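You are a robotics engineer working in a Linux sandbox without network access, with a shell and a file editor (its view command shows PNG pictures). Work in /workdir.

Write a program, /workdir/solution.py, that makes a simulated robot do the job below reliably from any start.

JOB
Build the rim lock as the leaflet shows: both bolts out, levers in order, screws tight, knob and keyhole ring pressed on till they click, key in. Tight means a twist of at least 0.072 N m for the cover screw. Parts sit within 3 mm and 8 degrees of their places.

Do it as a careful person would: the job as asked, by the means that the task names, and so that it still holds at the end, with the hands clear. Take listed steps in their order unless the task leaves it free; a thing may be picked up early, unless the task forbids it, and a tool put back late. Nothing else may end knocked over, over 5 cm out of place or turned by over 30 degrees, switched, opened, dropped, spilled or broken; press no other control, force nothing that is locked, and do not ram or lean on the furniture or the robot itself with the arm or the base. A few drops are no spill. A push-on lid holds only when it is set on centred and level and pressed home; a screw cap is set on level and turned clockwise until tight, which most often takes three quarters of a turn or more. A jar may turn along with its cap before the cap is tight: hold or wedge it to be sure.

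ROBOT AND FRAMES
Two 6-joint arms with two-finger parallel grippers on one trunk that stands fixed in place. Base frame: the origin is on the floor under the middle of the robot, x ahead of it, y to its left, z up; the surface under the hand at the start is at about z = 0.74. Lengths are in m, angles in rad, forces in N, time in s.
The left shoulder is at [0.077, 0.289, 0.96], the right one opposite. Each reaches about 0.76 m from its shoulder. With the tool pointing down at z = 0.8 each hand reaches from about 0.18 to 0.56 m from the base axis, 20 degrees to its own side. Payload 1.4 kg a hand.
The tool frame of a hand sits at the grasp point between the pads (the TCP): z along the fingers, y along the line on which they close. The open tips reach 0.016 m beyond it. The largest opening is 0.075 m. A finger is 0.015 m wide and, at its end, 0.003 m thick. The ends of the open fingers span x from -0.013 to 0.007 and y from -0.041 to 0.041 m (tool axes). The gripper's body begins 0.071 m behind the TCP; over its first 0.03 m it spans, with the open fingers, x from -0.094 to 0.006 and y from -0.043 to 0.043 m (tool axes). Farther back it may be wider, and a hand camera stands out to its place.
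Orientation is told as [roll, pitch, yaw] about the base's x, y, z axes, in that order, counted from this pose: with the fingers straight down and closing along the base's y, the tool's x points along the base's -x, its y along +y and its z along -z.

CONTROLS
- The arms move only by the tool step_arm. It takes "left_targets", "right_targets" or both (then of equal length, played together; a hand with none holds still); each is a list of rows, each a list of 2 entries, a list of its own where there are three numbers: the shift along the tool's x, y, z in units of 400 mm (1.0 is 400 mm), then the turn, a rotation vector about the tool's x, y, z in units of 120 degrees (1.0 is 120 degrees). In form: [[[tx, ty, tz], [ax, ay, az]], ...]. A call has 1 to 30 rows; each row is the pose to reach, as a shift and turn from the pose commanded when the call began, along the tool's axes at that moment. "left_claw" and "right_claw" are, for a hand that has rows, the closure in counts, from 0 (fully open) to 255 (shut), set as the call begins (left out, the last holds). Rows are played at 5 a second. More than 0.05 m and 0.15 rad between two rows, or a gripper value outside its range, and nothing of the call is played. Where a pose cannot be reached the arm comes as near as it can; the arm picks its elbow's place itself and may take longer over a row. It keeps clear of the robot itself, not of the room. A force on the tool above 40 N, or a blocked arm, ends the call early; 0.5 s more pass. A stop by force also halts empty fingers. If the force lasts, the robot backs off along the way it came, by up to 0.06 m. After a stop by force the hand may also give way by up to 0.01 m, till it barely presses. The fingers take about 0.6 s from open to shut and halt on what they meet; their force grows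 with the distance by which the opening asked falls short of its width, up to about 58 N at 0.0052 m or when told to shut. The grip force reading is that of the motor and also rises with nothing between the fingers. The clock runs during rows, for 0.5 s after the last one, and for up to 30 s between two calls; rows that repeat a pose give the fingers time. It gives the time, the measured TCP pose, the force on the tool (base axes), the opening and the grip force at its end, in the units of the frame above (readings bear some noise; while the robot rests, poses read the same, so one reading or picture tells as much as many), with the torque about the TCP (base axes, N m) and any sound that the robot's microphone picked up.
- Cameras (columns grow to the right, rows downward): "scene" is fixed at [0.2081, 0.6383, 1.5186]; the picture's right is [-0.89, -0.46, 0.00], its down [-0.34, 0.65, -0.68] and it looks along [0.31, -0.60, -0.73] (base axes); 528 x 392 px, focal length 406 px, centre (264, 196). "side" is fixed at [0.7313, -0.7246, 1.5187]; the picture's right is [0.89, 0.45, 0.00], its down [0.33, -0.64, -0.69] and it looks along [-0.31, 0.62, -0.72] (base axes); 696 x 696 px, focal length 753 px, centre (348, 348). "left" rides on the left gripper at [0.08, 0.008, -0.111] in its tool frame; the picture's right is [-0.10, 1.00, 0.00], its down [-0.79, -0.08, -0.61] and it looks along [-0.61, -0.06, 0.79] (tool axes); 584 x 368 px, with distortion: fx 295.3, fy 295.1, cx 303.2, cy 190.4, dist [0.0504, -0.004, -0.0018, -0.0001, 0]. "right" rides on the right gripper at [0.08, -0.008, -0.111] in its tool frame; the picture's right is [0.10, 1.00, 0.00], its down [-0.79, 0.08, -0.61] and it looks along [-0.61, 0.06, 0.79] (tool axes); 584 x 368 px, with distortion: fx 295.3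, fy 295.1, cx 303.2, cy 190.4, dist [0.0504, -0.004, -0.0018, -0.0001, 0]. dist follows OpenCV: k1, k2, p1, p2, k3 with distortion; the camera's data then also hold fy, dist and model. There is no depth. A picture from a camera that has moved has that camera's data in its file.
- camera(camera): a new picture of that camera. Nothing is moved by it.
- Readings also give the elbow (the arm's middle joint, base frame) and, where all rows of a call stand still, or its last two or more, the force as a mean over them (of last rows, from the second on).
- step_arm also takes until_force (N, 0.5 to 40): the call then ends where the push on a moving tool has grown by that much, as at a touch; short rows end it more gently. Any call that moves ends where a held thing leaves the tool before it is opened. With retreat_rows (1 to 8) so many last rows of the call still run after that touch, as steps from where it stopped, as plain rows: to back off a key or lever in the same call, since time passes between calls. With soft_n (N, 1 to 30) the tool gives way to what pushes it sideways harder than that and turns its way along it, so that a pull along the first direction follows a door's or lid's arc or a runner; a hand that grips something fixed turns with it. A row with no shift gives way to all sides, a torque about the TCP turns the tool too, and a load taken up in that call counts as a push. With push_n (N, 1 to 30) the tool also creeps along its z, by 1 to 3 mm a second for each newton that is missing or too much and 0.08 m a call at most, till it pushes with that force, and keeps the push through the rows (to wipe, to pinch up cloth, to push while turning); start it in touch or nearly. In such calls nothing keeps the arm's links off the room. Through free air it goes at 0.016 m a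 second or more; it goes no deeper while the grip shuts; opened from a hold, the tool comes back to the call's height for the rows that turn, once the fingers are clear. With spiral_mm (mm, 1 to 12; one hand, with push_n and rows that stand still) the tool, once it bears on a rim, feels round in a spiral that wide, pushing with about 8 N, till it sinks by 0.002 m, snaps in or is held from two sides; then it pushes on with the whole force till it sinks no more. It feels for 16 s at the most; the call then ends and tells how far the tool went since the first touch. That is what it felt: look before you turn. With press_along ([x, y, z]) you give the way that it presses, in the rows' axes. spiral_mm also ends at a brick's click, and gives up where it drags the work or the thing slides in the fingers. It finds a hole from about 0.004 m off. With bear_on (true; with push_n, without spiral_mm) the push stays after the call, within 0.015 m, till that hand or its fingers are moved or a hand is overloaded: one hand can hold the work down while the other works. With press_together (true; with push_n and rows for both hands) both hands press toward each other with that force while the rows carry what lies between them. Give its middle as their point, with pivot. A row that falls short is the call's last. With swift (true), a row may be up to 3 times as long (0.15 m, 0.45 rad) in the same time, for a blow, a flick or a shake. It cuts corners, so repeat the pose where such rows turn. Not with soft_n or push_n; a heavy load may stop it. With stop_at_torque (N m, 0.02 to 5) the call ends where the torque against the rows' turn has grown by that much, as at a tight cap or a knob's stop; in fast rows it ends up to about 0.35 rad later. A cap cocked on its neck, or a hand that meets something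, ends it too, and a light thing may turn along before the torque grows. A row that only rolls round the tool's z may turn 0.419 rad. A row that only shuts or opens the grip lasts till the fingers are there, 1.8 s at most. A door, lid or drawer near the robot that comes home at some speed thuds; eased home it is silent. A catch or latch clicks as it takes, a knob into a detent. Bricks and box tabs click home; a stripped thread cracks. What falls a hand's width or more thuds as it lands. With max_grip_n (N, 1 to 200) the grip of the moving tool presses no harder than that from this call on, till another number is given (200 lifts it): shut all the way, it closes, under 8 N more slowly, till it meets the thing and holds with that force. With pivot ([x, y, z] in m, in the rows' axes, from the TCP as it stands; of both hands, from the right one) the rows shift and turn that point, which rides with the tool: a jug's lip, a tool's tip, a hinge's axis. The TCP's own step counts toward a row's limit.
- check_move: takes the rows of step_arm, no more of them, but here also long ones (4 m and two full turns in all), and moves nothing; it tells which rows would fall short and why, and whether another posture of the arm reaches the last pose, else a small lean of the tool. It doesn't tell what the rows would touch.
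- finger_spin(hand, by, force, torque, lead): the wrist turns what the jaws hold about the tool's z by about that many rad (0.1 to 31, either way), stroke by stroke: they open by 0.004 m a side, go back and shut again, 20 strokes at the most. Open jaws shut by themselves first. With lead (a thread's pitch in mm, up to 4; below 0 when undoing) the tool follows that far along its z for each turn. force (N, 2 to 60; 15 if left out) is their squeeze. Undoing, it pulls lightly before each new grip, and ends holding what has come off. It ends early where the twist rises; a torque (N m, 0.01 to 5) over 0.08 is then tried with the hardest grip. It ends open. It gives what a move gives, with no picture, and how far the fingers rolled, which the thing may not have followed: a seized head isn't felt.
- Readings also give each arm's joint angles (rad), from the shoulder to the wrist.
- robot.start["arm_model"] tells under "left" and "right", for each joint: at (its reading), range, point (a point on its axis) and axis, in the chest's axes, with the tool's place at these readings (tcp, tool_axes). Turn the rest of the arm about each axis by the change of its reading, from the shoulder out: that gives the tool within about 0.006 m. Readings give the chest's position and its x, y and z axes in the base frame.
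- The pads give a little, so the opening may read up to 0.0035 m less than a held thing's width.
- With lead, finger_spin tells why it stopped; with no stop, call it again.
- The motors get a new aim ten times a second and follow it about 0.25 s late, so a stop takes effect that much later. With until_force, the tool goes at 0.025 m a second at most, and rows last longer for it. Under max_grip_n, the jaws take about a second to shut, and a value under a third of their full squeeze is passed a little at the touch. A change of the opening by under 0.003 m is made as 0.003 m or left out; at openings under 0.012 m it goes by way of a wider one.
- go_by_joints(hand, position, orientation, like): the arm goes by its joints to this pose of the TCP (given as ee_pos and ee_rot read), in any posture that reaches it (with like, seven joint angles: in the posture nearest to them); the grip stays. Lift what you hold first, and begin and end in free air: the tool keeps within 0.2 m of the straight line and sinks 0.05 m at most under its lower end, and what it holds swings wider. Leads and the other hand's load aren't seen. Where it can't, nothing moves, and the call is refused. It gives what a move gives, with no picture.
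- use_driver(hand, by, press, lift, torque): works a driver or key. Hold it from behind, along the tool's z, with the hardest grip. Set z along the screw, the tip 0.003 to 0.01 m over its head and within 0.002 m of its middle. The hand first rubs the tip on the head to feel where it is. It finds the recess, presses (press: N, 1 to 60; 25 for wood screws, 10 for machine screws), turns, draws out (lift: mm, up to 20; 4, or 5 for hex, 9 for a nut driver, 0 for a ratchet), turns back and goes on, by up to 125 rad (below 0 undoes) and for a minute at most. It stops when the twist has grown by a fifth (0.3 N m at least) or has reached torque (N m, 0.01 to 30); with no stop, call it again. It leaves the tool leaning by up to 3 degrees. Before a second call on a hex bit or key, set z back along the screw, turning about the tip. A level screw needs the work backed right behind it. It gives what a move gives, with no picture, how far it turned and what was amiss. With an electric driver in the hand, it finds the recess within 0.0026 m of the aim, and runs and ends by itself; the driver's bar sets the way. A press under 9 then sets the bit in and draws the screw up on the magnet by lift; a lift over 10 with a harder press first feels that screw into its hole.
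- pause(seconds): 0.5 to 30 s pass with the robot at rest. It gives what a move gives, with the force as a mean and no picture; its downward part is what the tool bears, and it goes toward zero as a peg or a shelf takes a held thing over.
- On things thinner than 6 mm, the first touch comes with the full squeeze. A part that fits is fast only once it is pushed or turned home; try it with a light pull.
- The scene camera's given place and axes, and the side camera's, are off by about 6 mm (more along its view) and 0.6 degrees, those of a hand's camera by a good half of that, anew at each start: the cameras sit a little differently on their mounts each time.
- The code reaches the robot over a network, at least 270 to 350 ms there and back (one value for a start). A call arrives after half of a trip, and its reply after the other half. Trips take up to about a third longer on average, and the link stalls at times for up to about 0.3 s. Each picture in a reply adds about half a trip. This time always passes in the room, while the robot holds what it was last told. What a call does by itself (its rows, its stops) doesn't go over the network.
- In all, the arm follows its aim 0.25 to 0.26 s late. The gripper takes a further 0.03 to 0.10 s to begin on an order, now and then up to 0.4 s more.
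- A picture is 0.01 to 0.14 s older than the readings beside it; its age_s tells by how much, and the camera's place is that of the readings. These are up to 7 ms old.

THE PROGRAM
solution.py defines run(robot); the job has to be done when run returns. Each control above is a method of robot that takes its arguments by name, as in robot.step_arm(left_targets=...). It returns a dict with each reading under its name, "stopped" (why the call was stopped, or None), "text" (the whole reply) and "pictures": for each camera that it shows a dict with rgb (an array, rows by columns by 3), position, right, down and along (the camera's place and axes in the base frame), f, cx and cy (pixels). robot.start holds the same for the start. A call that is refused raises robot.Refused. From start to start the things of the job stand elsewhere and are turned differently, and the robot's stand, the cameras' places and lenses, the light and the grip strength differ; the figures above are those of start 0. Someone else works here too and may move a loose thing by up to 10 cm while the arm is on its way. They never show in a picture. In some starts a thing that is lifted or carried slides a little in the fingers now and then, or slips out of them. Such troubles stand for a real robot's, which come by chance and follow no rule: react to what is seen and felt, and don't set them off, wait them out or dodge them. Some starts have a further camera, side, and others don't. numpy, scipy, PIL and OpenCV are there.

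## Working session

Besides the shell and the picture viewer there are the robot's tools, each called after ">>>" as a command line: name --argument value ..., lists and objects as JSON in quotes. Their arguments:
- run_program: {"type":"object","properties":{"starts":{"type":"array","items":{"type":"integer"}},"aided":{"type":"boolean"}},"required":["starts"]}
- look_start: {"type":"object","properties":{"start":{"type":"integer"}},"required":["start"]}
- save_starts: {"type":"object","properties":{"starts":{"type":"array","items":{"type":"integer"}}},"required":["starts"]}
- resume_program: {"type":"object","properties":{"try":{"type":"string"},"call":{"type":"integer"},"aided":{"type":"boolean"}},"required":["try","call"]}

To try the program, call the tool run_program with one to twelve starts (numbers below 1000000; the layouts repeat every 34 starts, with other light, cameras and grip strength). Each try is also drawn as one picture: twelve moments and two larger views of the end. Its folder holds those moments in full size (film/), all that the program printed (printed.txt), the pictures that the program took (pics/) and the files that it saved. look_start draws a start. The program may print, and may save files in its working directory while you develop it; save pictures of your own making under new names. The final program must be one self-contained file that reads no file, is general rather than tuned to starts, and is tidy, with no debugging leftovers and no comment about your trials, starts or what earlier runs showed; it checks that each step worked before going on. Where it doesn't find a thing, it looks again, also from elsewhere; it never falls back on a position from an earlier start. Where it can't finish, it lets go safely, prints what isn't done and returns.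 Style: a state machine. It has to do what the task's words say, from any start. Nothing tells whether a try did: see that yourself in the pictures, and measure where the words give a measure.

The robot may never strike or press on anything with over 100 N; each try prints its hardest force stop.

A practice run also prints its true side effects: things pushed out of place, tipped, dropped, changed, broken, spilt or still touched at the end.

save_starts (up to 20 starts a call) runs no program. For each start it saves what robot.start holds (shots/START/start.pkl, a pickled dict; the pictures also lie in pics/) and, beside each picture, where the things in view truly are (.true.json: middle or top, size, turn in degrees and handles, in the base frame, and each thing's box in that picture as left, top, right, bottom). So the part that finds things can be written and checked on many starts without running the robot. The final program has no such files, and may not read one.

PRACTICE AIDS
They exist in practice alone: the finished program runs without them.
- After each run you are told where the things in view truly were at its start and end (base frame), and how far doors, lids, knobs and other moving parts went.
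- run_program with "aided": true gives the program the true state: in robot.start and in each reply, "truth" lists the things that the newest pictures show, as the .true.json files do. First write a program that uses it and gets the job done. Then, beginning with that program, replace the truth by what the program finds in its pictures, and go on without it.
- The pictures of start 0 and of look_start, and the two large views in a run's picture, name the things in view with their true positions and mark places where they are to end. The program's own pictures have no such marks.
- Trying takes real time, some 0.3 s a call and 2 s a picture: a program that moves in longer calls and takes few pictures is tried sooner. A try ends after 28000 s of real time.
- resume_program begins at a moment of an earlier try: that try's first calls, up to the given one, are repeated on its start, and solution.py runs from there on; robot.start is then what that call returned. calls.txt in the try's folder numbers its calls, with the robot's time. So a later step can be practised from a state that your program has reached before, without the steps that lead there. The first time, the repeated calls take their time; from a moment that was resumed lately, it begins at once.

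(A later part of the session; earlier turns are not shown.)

```bash
cd /workdir && cat src/f_arm.py
```

```text
# ---------------------------------------------------------------- one arm

TIPS = 16 * Z


def hand_points(opening):
    """Points on the fingers, palm, wrist and camera, in the tool's frame."""
    points = []
    for z in (16, 14, 11, 8, 4, 0, -5, -11, -18, -26, -37, -50):
        back, front, inner, outer = (np.interp(-z, -FINGER[:, 0], column) for column in FINGER.T[1:])
        points += [(x, side * (opening / 2 + y), z) for x in np.linspace(back, front, 5 if z > 6 else 7)
                   for y in (inner, outer) for side in (1, -1)]
    points += itertools.product(np.linspace(-94, 9, 6), np.linspace(-48, 48, 6), [-55])
    points += itertools.product((-94, -44, 9), (-48, 48), (-80, -105))
    points += itertools.product((-85, -44, -5), (-38, 38), (-140, -200))
    points += itertools.product((40, 74, 102), (-20, 20), (-104, -132))
    return np.array(points)


def hand_shapes(opening):
    return [(FINGERS[side], pose((0, side * opening / 2, 0))) for side in (1, -1)] + [(PALM, pose())]


def platform_gap(points):
    """How far points stay from the platform that the arms stand on."""
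    return np.maximum(points[..., 0] - 160, points[..., 2] - 860)


def glide(start, end, stride=30.0, with_start=False):
    """Evenly spaced poses on the straight way from start to end."""
    shift, swing = end[:3, 3] - start[:3, 3], rotvec(end[:3, :3] @ start[:3, :3].T)
    count = int(max(np.linalg.norm(shift) / stride, np.linalg.norm(swing) / 0.1)) + 1
    return [nudged(start, np.r_[shift, swing] * k / count, start[:3, 3]) for k in range(not with_start, count + 1)]


def way_in(tools):
    """The direction from which the open hand comes to a thing that lies on the bench."""
    return unit(Z - 2 * tools[..., :3, 2])


def camera_pose(picture):
    axes = np.array([picture["right"], picture["down"], picture["along"]]).T
    return pose(np.array(picture["position"]) * 1000, Rotation.from_matrix(axes).as_matrix())


class Uncharted:
    """What is taken for granted about the bench until it has been surveyed."""
    HEADROOM = 90

    def roof(self, points):
        return TABLE + 35

    def leaflet_gap(self, points):
        return LEAFLET_FOOT + LEAFLET_SLOPE * (points[..., 2] - TABLE) - points[..., 0]


class Arm:
    """Moves one hand in true coordinates and takes its pictures.

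    The motors' readings are off by a constant angle and a little sag at each joint, and the
    camera and the shoulder sit a little off their mounts. `errors` holds all that once it has
    been measured. The first joint also has some play, which is kept track of as it turns.
    """
    SAFE_HEIGHT = TABLE + 125
    LAG = np.array([2.5, 3.5, 6.5, 6.5, 2.8, 3.0]) / 1000
    SHAKE = np.outer([1, -0.85, 0.7, -0.55, 0.4, -0.25, 0.1, 0], [8, 12, -11, 16, 12, 14]) / 1000
    ERROR_DOUBT = np.r_[np.radians([2.0] * 6), 5e-5, 8e-5, 2e-4, 2e-4, sigmas(0.8, 0.3), sigmas(5, 0.7)]
    PLAY = 0.0015
    STIFFNESS = np.array([80, 80, 80, 10, 10, 10]) * 1000.0
    ATTITUDES = [turn(Z, yaw) @ turn(Y, -tilt) @ turn(X, lean) @ HAND_DOWN
                 for yaw in range(-165, 180, 15) for tilt in (-20, -10, 0, 10, 20, 30) for lean in (-15, 0, 15)]

    def __init__(self, robot, side):
        self.robot, self.side = robot, side
        self.sign = 1 if side == "left" else -1
        self.linkage = Linkage(robot.start["arm_model"][side], np.array(robot.start["chest position"]))
        self.swing, self.play_taken, self.clicked = 0.0, 0.0, False
        self.take(robot.start)
        self.lose_aim()
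        self.mount = inv(self.reading) @ camera_pose(robot.start["pictures"][side])
        self.balance = colour_balance(robot.start["pictures"][side]["rgb"])
        self.errors = np.zeros(len(self.ERROR_DOUBT))
        self.unload()
        self.ground = Uncharted()

    def take(self, reply):
        """Keeps the readings of a reply."""
        orientation = Rotation.from_euler("xyz", reply[f"{self.side}_ee_rot"]).as_matrix() @ HAND_DOWN
        reading = pose(np.array(reply[f"{self.side}_ee_pos"]) * 1000, orientation)
        swing = self.linkage.joints(reading)[0]
        self.swing, self.play_taken = swing, np.clip(self.play_taken + self.swing - swing, -self.PLAY, self.PLAY)
        self.reading = nudged(reading, np.r_[0, 0, 0, Z * self.play_taken], self.linkage.base)
        self.opening = reply[f"{self.side}_opening"] * 1000
        self.clicked |= bool(re.search("heard:.*(snap|click)", reply["text"]))
        self.reply = reply

    # ---- readings and true poses

    def camera(self, reading, errors):
        joints = self.linkage.joints(reading)
        frames = self.linkage.frames(joints)
        weight = apply(reading, (-44, 0, -110))
        levers = [np.cross(f[:3, k], f[:3, 3] - weight)[2] for f, k in zip(frames[1:5], Linkage.AXES[1:5])]
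        joints += errors[:6] + np.r_[0, errors[6:10] * levers, 0]
        camera = self.linkage.tool(joints) @ self.mount @ pose(errors[10:13], rot(errors[13:16]))
        return nudged(camera, errors[16:], self.linkage.base)

    def true_pose(self, reading):
        return self.camera(reading, self.errors) @ inv(self.mount)

    @property
    def tool(self):
        return self.true_pose(self.reading)

    def rough_joints(self, tools):
        shoulder = nudged(pose(), self.errors[16:], self.linkage.base)
        mount = self.mount @ pose(self.errors[10:13], rot(self.errors[13:16]))
        return self.linkage.joints(inv(shoulder) @ tools @ self.mount @ inv(mount)) - self.errors[:6]

    def leeway(self, tools):
        return self.linkage.leeway(self.rough_joints(tools))

    def reading_for(self, tool):
        if self.leeway(tool) < -3:
            raise Setback(f"a pose is out of the {self.side} arm's reach")
        reading = self.linkage.tool(self.rough_joints(tool))
        return reading @ inv(self.true_pose(reading)) @ tool

    # ---- moves

    def lose_aim(self):
        self.aim, self.aim_known = self.reading, False

    def try_play(self, aims, **options):
        """Commands a row of poses, given as the motors read them, and tells whether it was played to its end."""
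        for chunk in np.array_split(np.array(aims), (len(aims) - 1) // 30 + 1):
            rows = [[list(s[:3, 3] / 400), list(np.degrees(rotvec(s[:3, :3])) / 120)] for s in inv(self.aim) @ chunk]
            self.take(self.robot.step_arm(**{f"{self.side}_targets": rows}, **options))
            self.aim = chunk[-1]
            if self.reply["stopped"] or "out of reach" in self.reply["text"]:
                self.lose_aim()
                return False
        return True

    def play(self, aims, **options):
        if not self.try_play(aims, **options):
            raise Setback(self.reply["stopped"] or f"the {self.side} hand fell short of a pose")

    def compliance(self, tool, point=TIPS):
        """By how much each joint's aim has to lead for every newton that a point of the tool presses down."""
        frames = self.linkage.frames(self.rough_joints(tool) + self.errors[:6])
        arms = [np.cross(apply(frames[-1], point) - f[:3, 3], f[:3, k])[2] for f, k in zip(frames, Linkage.AXES)]
        return np.nan_to_num(arms) / self.STIFFNESS

    def droop(self, tool):
        """By how much the load pulls each joint down."""
        return self.weight * self.compliance(tool, self.load.mean(0)) if self.weight else 0.0

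    def aims_for(self, tools, forces=0.0, point=TIPS):
        """Aims that take the hand from the first of some poses through the others, pressing down with some forces.

        Each leads its pose by as much as friction, the load and the force hold the joints back.
        """
        joints, lags = self.linkage.joints(np.array([self.reading_for(tool) for tool in tools])), [np.zeros(6)]
        for turned in np.nan_to_num(np.diff(joints, axis=0)):
            lags.append(np.clip(lags[-1] + 2 * turned, -self.LAG, self.LAG))
        leads = np.array(lags) - self.droop(tools[-1]) + np.outer(forces, self.compliance(tools[-1], point))
        return list(self.linkage.tool(joints + leads)[1:])

    def move(self, target, stride=15.0, force=0.0):
        self.follow(self.aims_for(glide(self.tool, target, stride, True), force))

    def rock(self, aims):
        """Plays aims that swing to and fro and die away, which leaves the first joint in the middle of its play."""
        self.play(glide(self.aim, aims[0], 15.0) + aims[1:])
        self.play_taken = 0.0
        self.take(self.reply)

    def ease(self, target, *onward, force=0.0):
        """Goes to a pose, shakes the friction out of the joints there, and goes on through some further poses."""
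        joints = self.linkage.joints(self.reading_for(target)) - self.droop(target)
        forces = force * np.linspace(0, 1, len(onward) + 1) ** 4
        self.rock([*self.linkage.tool(joints + np.r_[self.SHAKE[-1:], self.SHAKE]), *self.aims_for([target, *onward], forces)])

    def land(self, target, way, height):
        """Comes straight down on a pose, and again if the fingertips end too far off. They may stop short on the table."""
        short = max(TABLE + 1.3 - apply(target, hand_points(self.opening))[:, 2].min(), 0)
        lead = np.zeros(3)
        for attempt in range(6):
            goal = shifted(target, lead - min(2 * short, 2) * Z)
            self.ease(*glide(shifted(goal, height * way), goal, 4.0, True))
            miss = twist_between(self.tool, target, TIPS)[:3]
            miss[2] = min(miss[2] + short, 0) if short else miss[2]
            harmless = 0.4 * (miss @ target[:3, 1]) * target[:3, 1]
            if np.linalg.norm((miss - harmless) / (1.3, 1.3, 0.8)) < 1 + attempt / 5 or np.linalg.norm(miss) > 10:
                break
            lead = np.clip(lead + 0.4 * miss, -1.5, 1.5)
        if np.linalg.norm(miss) > 4:
            raise Setback(f"something is in the way of the {self.side} hand")

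    def press(self):
        """Presses straight down, harder and harder, till something clicks or the robot will press no more."""
        start, compliance = self.aim, self.compliance(self.tool)
        for force in (6, 10, 14, 18, 22, 26, 30, 33, 40):
            aim = self.linkage.tool(self.linkage.joints(start) + compliance * force)
            if not self.try_play(glide(self.aim, aim, 6.0) + [aim] * 2):
                return
            if self.clicked:
                break
        self.play(glide(self.aim, start, 10.0))

    def drag(self, by):
        """Bears lightly on what the fingertips touch, and draws it along."""
        start = self.tool
        self.move(start, force=3.0)
        self.move(shifted(start, by), 5.0, 3.0)
        self.move(shifted(self.tool, 20 * Z))

    def outline(self, joints):
        """Where the points of the hand and of its load truly are at some joint angles."""
        return apply(self.true_pose(self.linkage.tool(joints)), np.vstack([hand_points(self.opening), self.load]))

    def lifted(self, joints, rise, back):
        """Joint angles with the tool that much higher and nearer. At its limits the arm draws in and the wrist gives way."""
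        inward = -turn(Z, np.degrees(joints[0])) @ X
        options = self.linkage.joints(np.array([shifted(self.linkage.tool(joints), Z * rise + inward * (back + by))
                                                for by in np.linspace(0, rise, 8)]))
        bent = np.nan_to_num(options[:, 2], nan=-np.pi) > min(joints[2], self.linkage.STRETCHED + 0.06) - 1e-6
        chosen = options[bent.argmax()] if bent.any() else joints
        return np.clip(chosen, self.linkage.limits[:, 0] + 0.02, self.linkage.limits[:, 1] - 0.02)

    def route(self, start, end, level):
        """Joint angles for the way up, across and down. The hand and its load cross above a level, clear of the leaflet."""
        def climb(joints, back=0.0):
            rise = max(0.0, level - self.outline(joints)[:, 2].min())
            return [self.lifted(joints, by, back) for by in np.linspace(0, rise, int(rise / 20) + 2)]

        def leaflet_gap(way):
            return min(self.ground.leaflet_gap(self.outline(joints)).min() for joints in way)

        up, down = climb(start), climb(end)
        sweep = np.linspace(up[-1], down[-1], int(np.abs(down[-1] - up[-1]).max() / 0.09) + 2)
        for back in range(0, 200, 30):
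            across = [climb(joints, back)[-1] for joints in sweep]
            if leaflet_gap(across) > min(20, leaflet_gap([up[-1], down[-1]]) - 4):
                break
        return up, across, down[::-1]

    def travel(self, target):
        """Goes to a pose in free air, no higher than it takes to clear what lies beneath the way."""
        start, end = self.linkage.joints(self.reading), self.linkage.joints(self.reading_for(target))
        points = np.vstack([self.outline(joints) for joints in self.route(start, end, self.SAFE_HEIGHT)[1]])
        spare = (points[:, 2] - self.ground.roof(points)).min() - self.ground.HEADROOM
        up, across, down = self.route(start, end, self.SAFE_HEIGHT - max(spare, 0))
        if not self.aim_known:
            self.follow(self.linkage.tool(np.array(up)))
            self.regain_aim()
            up = up[-1:]
        self.follow(self.linkage.tool(np.array([*up[1:], *across, *down]) - self.droop(target)))

    def unload(self):
        self.load, self.weight = np.zeros((0, 3)), 0.0

    def follow(self, poses):
        self.play([aim for a, b in zip([self.aim, *poses], poses) for aim in glide(a, b, 40.0)])

    def regain_aim(self):
        """Commands an absolute pose, so that the relative rows count from a known one."""
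        angles = Rotation.from_matrix(self.aim[:3, :3] @ HAND_DOWN).as_euler("xyz")
        self.take(self.robot.go_by_joints(hand=self.side, position=list(self.aim[:3, 3] / 1000),
                                          orientation=list(angles)))
        self.aim_known = True

    def set_opening(self, width, force=200):
        claw = int(np.clip(round(255 * (1 - width / WIDEST)), 0, 255))
        for play in (self.try_play, self.play):
            if play([self.aim] * (4 if force > 8 else 8), max_grip_n=force, **{f"{self.side}_claw": claw}):
                break

    def open_wide(self):
        if self.opening < WIDEST - 1:
            self.set_opening(WIDEST)

    def withdraw(self):
        """Lets go of whatever the fingers may have caught, and takes them back and up as far as that can be done."""
        self.unload()
        self.try_play(glide(self.aim, self.reading))
        self.set_opening(self.opening + 4)
        self.try_play(glide(self.aim, shifted(self.reading, 30 * way_in(self.reading)), 8.0))

    @property
    def rest(self):
        return pose((230, self.sign * 400, 960), turn(Z, self.sign * 20) @ HAND_DOWN)

    @property
    def parked(self):
        return np.linalg.norm((self.tool - self.rest)[:3, 3]) < 40

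    def park(self):
        if not self.parked:
            self.travel(self.rest)

    # ---- pictures

    def place(self, view):
        """Sets the camera's pose, its colours and the hand's shapes of a picture by the present calibration."""
        view.camera, view.balance = self.camera(view.reading, self.errors), self.balance
        view.hand = [(shape, inv(self.mount) @ where) for shape, where in view.shapes]

    def look(self):
        self.take(self.robot.pause(seconds=0.5))
        view = View(self.robot.camera(camera=self.side)["pictures"][self.side])
        view.arm, view.reading, view.shapes = self, self.reading, hand_shapes(self.opening)
        self.place(view)
        return view

    def find_eye(self, pictures):
        """Measures where the camera sits on the hand, from the mean of some pictures of the open fingers."""
        hand = pose(Z * 2 * TABLE)
        view = View(dict(pictures[0], rgb=np.mean([picture["rgb"] for picture in pictures], axis=0)), hand @ self.mount)
        match = Match([view], open_jaws(self.sign))
        jaws = match.search(hand, view.camera, steps(9, 0.6), steps(9, 0.6), steps(15, 1.5), [0], [0], [0])
        jaws = match.refine(jaws, view.camera, sigmas(4, 0.2), (2.5, 2, 1.5, 1, 0.7, 0.7, 0.7))
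        self.mount = inv(jaws) @ view.camera

    def vantages(self, spot, distances):
        """Reachable poses from which the camera has a spot in plain sight, and how poor each view is."""
        sight = self.mount[:3, :3] @ unit(np.array([0, -0.27, 1]))
        tools = np.array([pose(spot - r @ (self.mount[:3, 3] + sight * d), r) for d in distances for r in self.ATTITUDES])
        slants = np.degrees(np.arccos(-tools[:, 2, :3] @ sight))
        flaws = np.maximum(slants, 22) + np.repeat(distances, len(self.ATTITUDES)) / 8 - min(distances) / 8
        ok = self.leeway(tools) > 5
        points = apply_each(tools[ok], hand_points(WIDEST)[::3])
        ok[ok] = ((points[..., 2] > self.ground.roof(points) + 35) & (self.ground.leaflet_gap(points) > 15)
                  & (platform_gap(points) > 25)).all(1)
        return tools[ok], flaws[ok]

    def effort(self, tools):
        """Degrees by which the busiest joint has to turn to get to each pose."""
        return np.degrees(np.abs(self.rough_joints(tools) - self.linkage.joints(self.reading)).max(-1))

    def look_at(self, spot, distances):
        tools, flaws = self.vantages(spot, distances)
        if not len(tools):
            raise Setback(f"the {self.side} camera cannot be brought to a place")
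        self.travel(tools[np.argmin(flaws + 0.25 * self.effort(tools))])
        return self.look()

    def stereo(self, spot, tools, flaws):
        """How poor the best pair of some vantages is that see a spot from well apart, and that pair."""
        if not len(tools):
            return np.inf, []
        sights = unit(apply_each(tools, self.mount[None, :3, 3])[:, 0] - spot)
        some = np.argsort(flaws + 0.05 * self.effort(tools))[:400]
        apart = np.degrees(np.arccos(np.clip(sights[some] @ sights[some].T, -1, 1)))
        joints = np.degrees(self.rough_joints(tools[some]))
        costs = (flaws[some, None] + flaws[some] + 1.5 * np.maximum(32 - apart, 0)
                 + 0.05 * np.abs(joints[:, None] - joints).max(-1))
        return costs.min(), tools[some[list(np.unravel_index(costs.argmin(), costs.shape))]]
```

```bash
cd /workdir && cat src/g_parts.py src/e_find.py
```

```text
# ---------------------------------------------------------------- the parts and how to hold them

PAD = np.array([(x, 0, z) for z in np.arange(16, -12, -0.25) for x in np.arange(-27, 5.6, 0.25)
                if x >= -5.2 - (16 - z) * 0.8])
TILTS = steps(60, 7.5)
ASIDE = np.arange(-45, 1, 7.5)    # at these tilts the camera sees a rod in the fingers from its side
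SPINS = [flat(0, 0, 0, yaw) for yaw in range(0, 360, 15)]


@dataclass
class Grip:
    tool: np.ndarray    # the tool's pose in the part's frame
    width: float
    slack: float        # how much wider than that the fingers come to it
    cost: float
    final: bool         # the part can be put home in this grip


def pinches(point, across, width, beyond, cost=0.0, final=True, down=-Z, tilts=TILTS, leans=(0,), slack=8.0):
    """Grips that close along `across` on a point, with the fingertips that far beyond it."""
    grips = []
    for tilt in tilts:
        r = turn(Y, tilt)
        depths = PAD @ r[2]
        spot = PAD[np.abs(depths - depths.max() + beyond) < 0.2].mean(0)
        for y, lean in itertools.product((across, -across), leans):
            axes = np.c_[np.cross(y, down), y, down] @ turn(X, lean)
            grips.append(Grip(pose(point - axes @ r @ spot, axes @ r), width, slack,
                              cost + (lean / 12) ** 2, final and not lean))
    return grips


def round_about(point, width, beyond, yaws, cost=0.0, tilts=TILTS):
    return [grip for yaw in yaws for grip in pinches(point, turn(Z, yaw) @ X, width, beyond, cost, tilts=tilts)]


def any_way(point, across, width, beyond, cost=1.0, down=-Z):
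    """Grips from all sides on a line through a part. They only serve to carry it."""
    return [grip for quarter in range(4) for grip in pinches(point, across, width, beyond, cost, False,
                                                             turn(across, 90 * quarter) @ down, steps(45, 15), (-15, 0, 15))]


def askew(point, width, beyond, down):
    """Grips on a lying rod that bring it round as the fingers close."""
    return [grip for skew in (-40, -20, 20, 40)
            for grip in pinches(point, turn(down, skew) @ X, width, beyond, 1.5 + (skew / 25) ** 2, False, down,
                                steps(45, 15), (-15, 0, 15), 10 + abs(skew) / 4)]


def lying(shape, rotation=np.eye(3), height=0.0):
    """The pose in which a shape, so turned, rests with its middle over the origin."""
    corners = np.vstack(shape.corners) @ rotation.T
    low, high = corners.min(0), corners.max(0)
    return pose((*-(low + high)[:2] / 2, height - low[2]), rotation)


@dataclass(eq=False)
class Thing:
    """Something on the bench, and how to know it in a picture."""
    name: str
    shape: Shape
    colour: str
    rests: list = None          # poses in which it may lie, the likeliest first
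    mark: Shape = None          # the piece of it that has the colour, if not all
    ground: str = "table"       # what is seen round that piece; None for anything else
    cue: str = "shade"          # what shows its edges best against the table
    rock: float = 0.0           # mm and degrees by which it may lie off its resting pose
    twins: list = None          # turns that leave it as it was
    where: np.ndarray = None
    tumbled: bool = False       # it lies in none of its resting poses

    def __post_init__(self):
        self.rests = self.rests or [lying(self.shape)]
        self.twins = np.array(self.twins or [pose()])

    @property
    def middle(self):
        return apply(self.where, self.shape.centre)

    @property
    def looseness(self):
        """The spread of its pose, in base axes, about a fair guess of where it lies."""
        return sigmas((5, 5, self.rock or 0.3), (self.rock or 0.2, self.rock or 0.2, 8))

    @property
    def least_score(self):
        """The share of its edges that has to show for it to count as seen."""
        return {"steel": 0.15 if self.shape.radius < 20 else 0.25, "brass": 0.35, "any": 0.45}.get(self.colour, 0.28)

    def nearest_rest(self, where):
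        """The resting pose that is nearest to a fitted one."""
        rest, twin = min(itertools.product(self.rests, self.twins), key=lambda pair: np.linalg.norm(
            (pair[0][2] - (where @ pair[1])[2] + (0, 0, 0, TABLE)) * (50, 50, 50, 1)))
        turned = (where @ twin)[:3, :3] @ rest[:3, :3].T
        place = flat(0, 0, TABLE, heading(turned[:2, 0] + turned[1::-1, 1] * (1, -1))) @ rest @ inv(twin)
        return shifted(place, (apply(where, self.shape.centre) - apply(place, self.shape.centre)) * (1, 1, 0))

    def rests_at(self, where, within):
        """Tells whether a pose is within about so many mm of a resting one."""
        shift, angle = self.apart(where, self.nearest_rest(where))
        return shift < within + self.rock and angle < within * (2 + 40 / self.shape.radius) + self.rock

    def at_rest(self, where):
        return where if self.rock or self.tumbled else self.nearest_rest(where)

    def lay(self, where, within):
        """Takes it to lie at a pose, or in the nearest resting pose if that is within so many mm."""
        self.tumbled = not self.rests_at(where, within)
        self.where = self.at_rest(where)

    def is_round(self, where):
        return len(self.twins) >= len(SPINS) and abs(where[2, 2]) > 0.9

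    def apart(self, a, b):
        """By how many mm and degrees two poses of it differ."""
        shift = np.linalg.norm(twist_between(a, b, self.shape.centre)[:3])
        if len(self.twins) >= len(SPINS):
            cosine = a[:3, 2] @ b[:3, 2]
            return shift, np.degrees(np.arccos(min(1.0, abs(cosine) if self.shape in (SPRING, RING) else cosine)))
        return shift, min(angle_between(a @ twin, b) for twin in self.twins)


@dataclass(eq=False)
class Part(Thing):
    """A piece of the lock, and how it goes in."""
    home: np.ndarray = None     # its pose in the case's frame
    entry: float = 0.0          # how far above its home it begins to be guided
    drop: float = 0.0           # how far above its home the fingers may stop
    enough: float = 2.5         # up to this far above its home it may be let go
    proud: float = 2.2          # up to this far above its home it counts as being in, if not yet fast
    weight: float = 0.2
    slides: bool = False        # nothing holds it in its place along its x
    tip: tuple = (0, 0, 0)      # the point of it that has the least room going in
    grips: list = None
    finish: str = None          # "screw" or "press", if it has to be made fast
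    failed_grips: list = field(default_factory=list)
    fast: bool = False
    fitted: bool = False

    def is_in(self, home):
        """Tells whether it has gone into its place, whether or not it has been made fast."""
        shift = twist_between(home, self.where, self.shape.centre)
        return np.hypot(*shift[:2]) < 2.4 and -2.5 < shift[2] < self.proud and self.apart(home, self.where)[1] < 6.5

    def shunned(self, tools):
        """An extra cost on the grips that are like one that has failed."""
        return sum(1.5 * np.exp(((tools[:, :3, :3] * t[:3, :3]).sum((1, 2)) - 3) * 4) for t in self.failed_grips)


def fixtures():
    return (Thing("case", CASE, "dark", [pose()], mark=Shape(box(-75, 75, -56, 56, 8, RIM)), ground="warm"),
            Thing("lever rack", RACK, "warm"), Thing("spindle stand", STAND, "warm"),
            Thing("screwdriver", DRIVER, "any", [lying(DRIVER, turn(Y, 92))], ground=None, twins=SPINS))


def works():
    """The parts that go into the case, in the leaflet's order."""
    yield Part("deadbolt", DEADBOLT, "brass", home=pose((*PIVOT, FLOOR)), entry=19, weight=1.45, slides=True, tip=(30, 0, 0),
               grips=pinches((78, 0, 9), Y, 24, 3) + pinches((101, 0, 10), Y, 24, 2, 1)
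               + pinches((88.5, 0, 10), X, 36.1, 4, 0.3) + any_way((80, 0, 8), Y, 24, 3)
               + any_way((80, 0, 8), Z, 16, 3, down=Y) + any_way((35, 0, 1.5), Y, 20, 2, 2))
    tail = Shape(Prism(arc(0, 0, 9.5, 98, 262) + [(31, -13.8), (31, 10), (20.3, 12.3)], 0, 3))
    flat_grips = (pinches((42, 0, 1.5), Y, 28, 2.0) + pinches((42, 0, 1.5), Y, 28, 1.3, 0.5)
                  + pinches((12.4, 0, 1.5), X, 43.8, 1.3, 6, False, slack=4.5)
                  + pinches((60, 0, 1.5), X, 8, 1.3, 3.5, False, slack=4.5)
                  + any_way((42, 0, 1.5), Y, 28, 2.5, 2) + any_way((55, 0, 1.5), Y, 28, 1.5, 2)
                  + any_way((0, 0, 1.5), Y, 19.2, 1.5, 2) + any_way((20, 0, 1.5), Z, 3, 0.5, 2, Y))
    for k, colour in enumerate(("red", "yellow", "green", "blue", "white")):
        yield Part(f"{colour} lever", LEVER, colour, [lying(LEVER, height=14), lying(LEVER)], tail, None,
                   home=pose((*PIVOT, 15 + 3 * k)), entry=16 - 3 * k, drop=0.3, enough=min(4, 14.4 - 3 * k), weight=0.4,
                   grips=flat_grips)
    yield Part("latch", LATCH, "brass", home=pose((-55.5, LATCH_LINE, FLOOR)), entry=19, weight=0.85, slides=True, tip=(85, 0, 0),
               grips=pinches((66, 0, 1.8), Y, 10, 1.8, 0.8) + pinches((127.5, 7, 11), X, 34, 2.5, 0.5)
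               + any_way((119, 0, 8), Y, 20, 3, 0.5) + any_way((119, 0, 8), Z, 16, 3, down=Y)
               + any_way((85, 0, 1.8), Y, 10, 1.8))
    yield Part("follower", FOLLOWER, "brass", home=flat(*HUB, FLOOR, -90), entry=9, enough=1,
               grips=round_about((0, 0, 15.3), 17.8, 2.7, range(0, 180, 15), 0.4)
               + round_about((0, 0, 13), 17.8, 4, range(60, 121, 15)) + any_way((0, 0, 9), Y, 17.8, 3)
               + any_way((0, 0, 9), Z, 18, 3, down=Y) + any_way((23, 0, 9.5), Y, 7, 2.5, 2))
    yield Part("spring", SPRING, "steel", [lying(SPRING, turn(Y, 90), 0.4)], cue="tint",
               twins=[spin @ pose(r=turn(X, flip)) for spin in SPINS[::2] for flip in (0, 180)],
               home=pose((40.5, LATCH_LINE, 21.5), turn(Y, 90)), entry=12.5, drop=2, enough=4.5, proud=5.7,
               grips=pinches((0, 0, 0), Y, 12, 2.5, down=X) + pinches((0, 0, 0), Y, 12, 2.5, 0.7, down=X, slack=4.5)
               + any_way((0, 0, 8), Y, 12, 3) + pinches((0, 0, 0), Z, 27, 3.5, 2, False, down=X))


def trim():
    """The cover and what goes onto it, in the leaflet's order."""
    yield Part("cover", COVER, "dark", [lying(COVER, height=8)], rock=12, home=pose((0, 0, RIM)), entry=4.3,
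               enough=2, weight=2.9, tip=(-46, 0, 0),
               grips=[grip for off in steps(75, 15) for grip in round_about((*HUB, 9), 23.8, 5, [22 + off], (off / 35) ** 2)])
    level = turn(X, 79.5) @ -Z
    by_head = (pinches((0, 0, 15.9), X, 8.8, 3.5, tilts=[0]) + pinches((0, 0, 15.9), X, 8.8, 4, 1, down=level)
               + pinches((0, 0, 15.9), X, 8.8, 3.2, 1.2, False, level, leans=steps(20, 10))
               + askew((0, 0, 15.9), 8.8, 3.2, level)
               + pinches((0, 0, 8.9), np.cross(level, X), 17.8, 2.4, 3, False, level, steps(45, 15), (-15, 0, 15)))
    for name, hole in zip(("first", "second"), SCREW_HOLES):
        yield Part(f"{name} screw", SCREW, "steel", [lying(SCREW, turn(X, -79.5))], cue="tint", twins=SPINS,
                   home=pose((*hole, LID - 14)), entry=14, drop=6, enough=8.5, proud=9.5, grips=by_head, finish="screw")
    yield Part("spindle", SPINDLE, "steel", twins=SPINS[::6], home=flat(*HUB, FLOOR), entry=33.5, enough=6,
               grips=round_about((0, 0, 47), 7.7, 7, range(0, 90, 15), tilts=ASIDE)
               + round_about((0, 0, 47), 7.7, 7, range(0, 90, 15), 0.5, [7.5])
               + pinches((0, 0, 49), X, 7.7, 3.5, 1, down=Y) + any_way((0, 0, 20), X, 8, 3.5))
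    yield Part("rose", ROSE, "brass", twins=SPINS, home=pose((*HUB, LID)), entry=11.5, enough=4, weight=0.45,
               grips=pinches((0, 0, 1.2), X, 46, 1.2) + pinches((0, 0, 1.2), X, 46, 3, 1, False, Z)
               + pinches((0, 0, 1.2), X, 46, 3, 2, False, Y))
    yield Part("keyhole ring", RING, "brass", twins=SPINS + [spin @ pose(9 * Z, turn(X, 180)) for spin in SPINS],
               home=pose((*RING_SEAT, LID)), entry=4.2, proud=3.5, finish="press",
               grips=pinches((0, 0, 6.3), X, 32, 3.2) + pinches((0, 0, 4.5), X, 32, 3, 1, False, Y))
    slanting = [grip for slope, width in ((30, 45.2), (45, 41.3), (60, 36.9)) for grip in pinches(
        (0, 0, 32.3), turn(Y, slope) @ X, width, 8, slope / 12, False, turn(Y, slope) @ -Z, steps(75, 7.5))]
    yield Part("knob", KNOB, "white", twins=SPINS, home=pose((*HUB, 45.5)), entry=20.5, enough=15, proud=16, weight=1.4,
               finish="press", grips=pinches((0, 0, 32.3), X, 48.8, 10) + any_way((0, 0, 32.3), X, 48.8, 8)
               + any_way((0, 0, 8), X, 22.4, 4) + slanting)
    level = turn(X, 97) @ -Z
    yield Part("key", KEY, "steel", [lying(KEY, turn(X, -97))], cue="tint", home=pose((*KEYHOLE, FLOOR)), entry=26, enough=9,
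               grips=pinches((0, 0, 76), Y, 3.6, 13, tilts=ASIDE) + pinches((0, 0, 73.5), X, 32, 7, 3, tilts=ASIDE)
               + pinches((0, 0, 76), Y, 3.6, 13, 5) + pinches((0, 0, 73.5), X, 32, 7, 8)
               + pinches((0, 0, 38), X, 6, 4, 0, False, level, leans=steps(30, 10))
               + pinches((0, 0, 26), X, 6, 4, 1, False, level, leans=steps(30, 10))
               + askew((0, 0, 38), 6, 4, level) + any_way((0, 0, 38), X, 6, 3, 1.5) + any_way((0, 0, 38), Y, 6, 3, 1.5))


# ---------------------------------------------------------------- finding things by their colours

def ramp(values, low, high):
    return np.clip((values - low) / (high - low), 0, 1)


def sharpness(sights):
    """How large the table looks along some lines of sight; 1 from 250 mm straight above."""
    return np.abs(sights[..., 2]) * 250 / (sights ** 2).sum(-1)


def silhouette(view, things, grow):
    """Marks the pixels that some things may cover."""
    mask = np.zeros(view.rgb.shape[:2], np.uint8)
    for shape, where in things:
        for corners in shape.corners:
            points = apply(where, corners)
            points = points[(points - view.eye) @ view.camera[:3, 2] > 10]
            if len(points) > 2:
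                cv2.fillConvexPoly(mask, cv2.convexHull(np.rint(view.project(points)).astype(np.int32)), 1)
    return cv2.dilate(mask, np.ones((2 * grow + 1,) * 2, np.uint8)) > 0


def clarity(view, cameras, spots):
    """From 0 to 1, how well each spot on the table would show if a picture were taken from each of some poses."""
    free = np.pad(~silhouette(view, view.hand_shapes(), 14)[14:-14, 14:-14], 14).astype(np.float32)
    return np.array([sample(free, view.project(apply(view.camera @ inv(camera), spots)))
                     * ramp(sharpness(spots - camera[:3, 3]), 0.28, 0.55).astype(np.float32) for camera in cameras])


class Masks:
    """Pictures with values from 0 to 1, by name. They are kept packed, since there are many."""

    def __init__(self, **masks):
        self.packed = {}
        for name, mask in masks.items():
            self[name] = mask

    def __setitem__(self, name, mask):
        self.packed[name] = zlib.compress((mask * 255).astype(np.uint8).tobytes(), 1), mask.shape

    def __getitem__(self, name):
        data, shape = self.packed[name]
        return np.frombuffer(zlib.decompress(data), np.uint8).reshape(shape) / np.float32(255)


def materials(view):
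    """How much each pixel looks like each material, judged against the table near it."""
    tints = view.tints(0.8)
    light, green, blue = np.moveaxis(tints, -1, 0)
    free = ~silhouette(view, view.hand_shapes(), 4)
    teal = free & (green > 0.1) & (green < 0.45) & (blue < 0.7 * green + 0.02) & (blue > -0.15)
    usual = np.median(tints[teal], axis=0) if teal.sum() > 500 else np.array([4.9, 0.2, 0.0])
    plain = free & (np.abs(green - usual[1]) < 0.09) & (np.abs(blue - usual[2]) < 0.06)
    bright = (light > usual[0] + 0.3) & (green > -0.03) & (blue > -0.15)
    broad = cv2.morphologyEx((bright | ~free).astype(np.uint8), cv2.MORPH_OPEN, np.ones((61, 61), np.uint8)) > 0
    sunlit = free & bright & (broad | (green > 0.06))
    weights = ((plain & (light > usual[0] - 0.25)) | sunlit).astype(np.float32)[..., None]
    sums = cv2.GaussianBlur(np.dstack([tints * weights, weights]), (0, 0), 14)
    light, green, blue = np.moveaxis(tints - (sums[..., :3] + 0.01 * usual) / (sums[..., 3:] + 0.01), -1, 0)
    warm = ramp(-green - blue, 0.22, 0.42) * ramp(-blue, 0.02, 0.1)
    dark = ramp(-light, -0.3, -0.1) * ramp(blue - green, 0.1, 0.2) * (1 - warm)
    foreign = np.maximum(ramp(-green, 0.04, 0.11), ramp(np.abs(blue), 0.1, 0.2))
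    glaring = ramp(light, 0.05, 0.25) * foreign
    return Masks(free=free, table=1 - foreign, any=foreign, warm=warm, dark=dark, steel=foreign * (1 - warm),
                 brass=np.maximum(warm, glaring), white=glaring * ramp(blue, -0.22, -0.12),
                 yellow=ramp(-blue, 0.3, 0.5) * ramp(-green, 0.1, 0.2), red=ramp(blue - green, 0.5, 0.8),
                 green=ramp(green - blue, 0.25, 0.5), blue=ramp(blue, 0.2, 0.35))


class Chart:
    """What some pictures show of a level plane, seen from above.

    For each material named, `looks` tells from -1 to 1 how much each cell looks like it; slightly below 0 where it was not seen.
    """
    CELL = 2.0
    LOW, HIGH = np.array([150.0, -660.0]), np.array([830.0, 600.0])

    def __init__(self, views, height, known, *names):
        eyes = np.array([view.eye[:2] for view in views])
        self.low = np.maximum(self.LOW, eyes.min(0) - 420)
        axes = [np.arange(a, b, self.CELL) for a, b in zip(self.low, np.minimum(self.HIGH, eyes.max(0) + 420))]
        self.cells = np.dstack([*np.meshgrid(*axes, indexing="ij"), np.full([len(a) for a in axes], height)])
        votes, weights = -0.0002, 0.001
        for view in views:
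            view.materials = view.materials or materials(view)
            uv = view.project(self.cells).astype(np.float32)
            clear = view.materials["free"] * ~silhouette(view, known, 2)
            weight = cv2.remap(clear, uv, None, cv2.INTER_LINEAR) * sharpness(self.cells - view.eye).astype(np.float32) ** 4
            shares = np.array([cv2.remap(view.materials[name], uv, None, cv2.INTER_LINEAR) for name in names])
            votes, weights = votes + weight * (2 * shares - 1), weights + weight
        self.looks = votes / weights


def table_top(looks):
    """Marks the cells of a chart that lie within the table's edges, given how much each looks like the table."""
    plain, patch = (looks > 0.3).astype(np.uint8), np.ones((11, 11), np.uint8)
    plain = cv2.morphologyEx(plain, cv2.MORPH_OPEN, patch, borderValue=0)
    return plain.any() and cv2.fillConvexPoly(plain, cv2.convexHull(cv2.findNonZero(plain)), 1) > 0


def stencils(shape, rest, yaws):
    """For each yaw, weights over the shape's footprint and over a band round it."""
    stride = 2 if shape.radius > 50 else 1
    voxels = stride * np.argwhere(shape.voxels[::stride, ::stride, ::stride])
    points = apply(rest, shape.origin + (voxels + 0.5) * shape.VOXEL)[:, :2]
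    half = int(np.linalg.norm(points, axis=1).max() / Chart.CELL) + 10
    fine = np.zeros((4 * (2 * half + 1),) * 2, np.uint8)
    fine[tuple((4 * (points / Chart.CELL + half + 0.5)).astype(int).T)] = 1
    fine = cv2.morphologyEx(fine, cv2.MORPH_CLOSE, np.ones((3, 3), np.uint8))
    away = ndimage.distance_transform_edt(1 - fine) * Chart.CELL / 4
    masks = np.dstack([fine, (away > 2 + shape.radius / 60) & (away < 7 + shape.radius / 20)]).astype(np.float32)
    masks = cv2.resize(masks, None, fx=0.25, fy=0.25, interpolation=cv2.INTER_AREA)
    for yaw in yaws:
        turned = cv2.warpAffine(masks, cv2.getRotationMatrix2D((half, half), yaw, 1), masks.shape[:2])
        yield np.moveaxis(turned / turned.sum((0, 1)), -1, 0)


def likely_places(part, rest, views, known, count):
    """The places at which the colours best suit the part, as (suitability, frame on the table)."""
    mark = part.mark or part.shape
    chart = Chart(views, TABLE + apply(rest, mark.centre)[2], known, part.colour, part.ground or part.colour)
    inside, around = chart.looks[0], chart.looks[1] * (1 if part.ground else -1)
    top = table_top(around) if part.ground == "table" else True
    if part.cue == "tint":    # it might be the end of something larger
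        around = around - 4 * np.maximum(-around - 0.25, 0)
    yaws = [0.0] if part.is_round(rest) else np.arange(0, 360, np.clip(600 / mark.radius, 4, 20))
    best, headings = np.full_like(inside, -1), np.zeros_like(inside)
    for yaw, (inner, outer) in zip(yaws, stencils(mark, rest, yaws)):
        fit = (cv2.filter2D(inside, -1, inner, borderType=cv2.BORDER_CONSTANT)
               + cv2.filter2D(around, -1, outer, borderType=cv2.BORDER_CONSTANT)) / 2
        headings[fit > best], best = yaw, np.maximum(best, fit)
    best *= top
    peaks = np.argwhere((best == ndimage.maximum_filter(best, int(mark.radius / 5) + 5)) & (best > 0.22))
    peaks = sorted(map(tuple, peaks), key=lambda cell: -best[cell])[:count]
    return [(best[i, j], flat(*chart.cells[i, j, :2], TABLE, float(headings[i, j]))) for i, j in peaks]


def best_views(views, shape, where, known, count):
    """The pictures that show most of a shape, and show it largest."""
    points = apply(where, shape.some(40))
    worth = [view.sees(points, known).mean() ** 2 * view.eye[2] / np.linalg.norm(view.eye - points.mean(0)) ** 2
             for view in views]
    return [views[k] for k in np.argsort(worth)[::-1][:count] if worth[k] > 0.3 * max(worth)]


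def fit_lying(part, guess, views, known):
    """Score and pose of a part that lies about where its colours were seen."""
    shift, yaw = 4 + part.shape.radius / 30, 6 + 400 / part.shape.radius
    match = Match(views, part.shape, known, part.cue)
    frame = pose(apply(guess, part.shape.centre))
    stride = max(1.0, shift / 6)
    yaws = [0] if part.is_round(guess) else steps(yaw, min(5.0, 150 * stride / part.shape.radius))
    guess = match.search(guess, frame, steps(shift, stride), steps(shift, stride), [0], [0], [0], yaws)
    if part.rock:
        for scale in (1, 0.5):
            rock = steps(part.rock * scale, 4 * scale)
            guess = match.search(guess, frame, *[steps(6 * scale, 3 * scale)] * 2, rock, rock, rock, steps(2, 2) * scale)
    found = match.refine(guess, frame, part.looseness + sigmas((0, 0, 0.8), 0))
    return match.score(found), found


def score_singly(part, where, views, known):
    """A part's mean score by both cues in each picture by itself, since each camera may be a little off."""
    matches = [Match([view], part.shape, known, cue) for view in views for cue in ("shade", "tint")]
    frame, doubt = pose(apply(where, part.shape.centre)), sigmas((1.5, 1.5, 0.5), (0.3, 0.3, 3))
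    return np.mean([match.score(match.refine(where, frame, doubt)) for match in matches])


def sunk_share(shape, where, things):
    """The share of a shape that would lie within some other things."""
    return (gaps(apply(where, shape.some(100)), things) < 0.5).mean()


def search(part, rest, views, known):
    """Sightings of a part as (likelihood, pose), the best first."""
    sightings, middle = [], pose(apply(rest, (part.mark or part.shape).centre) * (1, 1, 0))
    for suitability, place in likely_places(part, rest, views, known, 6 if part.cue == "tint" else 3):
        chosen = best_views(views, part.shape, place @ rest, known, 3)
        score, found = max((fit_lying(part, place @ middle @ flat(0, 0, 0, flip) @ inv(middle) @ rest, chosen, known)
                            for flip in ((0,) if part.is_round(rest) else (0, 180))), key=lambda fit: fit[0])
        if sunk_share(part.shape, found, known) < (0.4 if part.cue == "tint" else 0.15):
            score = score_singly(part, found, chosen, known) if part.cue == "tint" and chosen else score
            sightings.append((score * suitability, found))
    return sorted(sightings, key=lambda s: -s[0])
```

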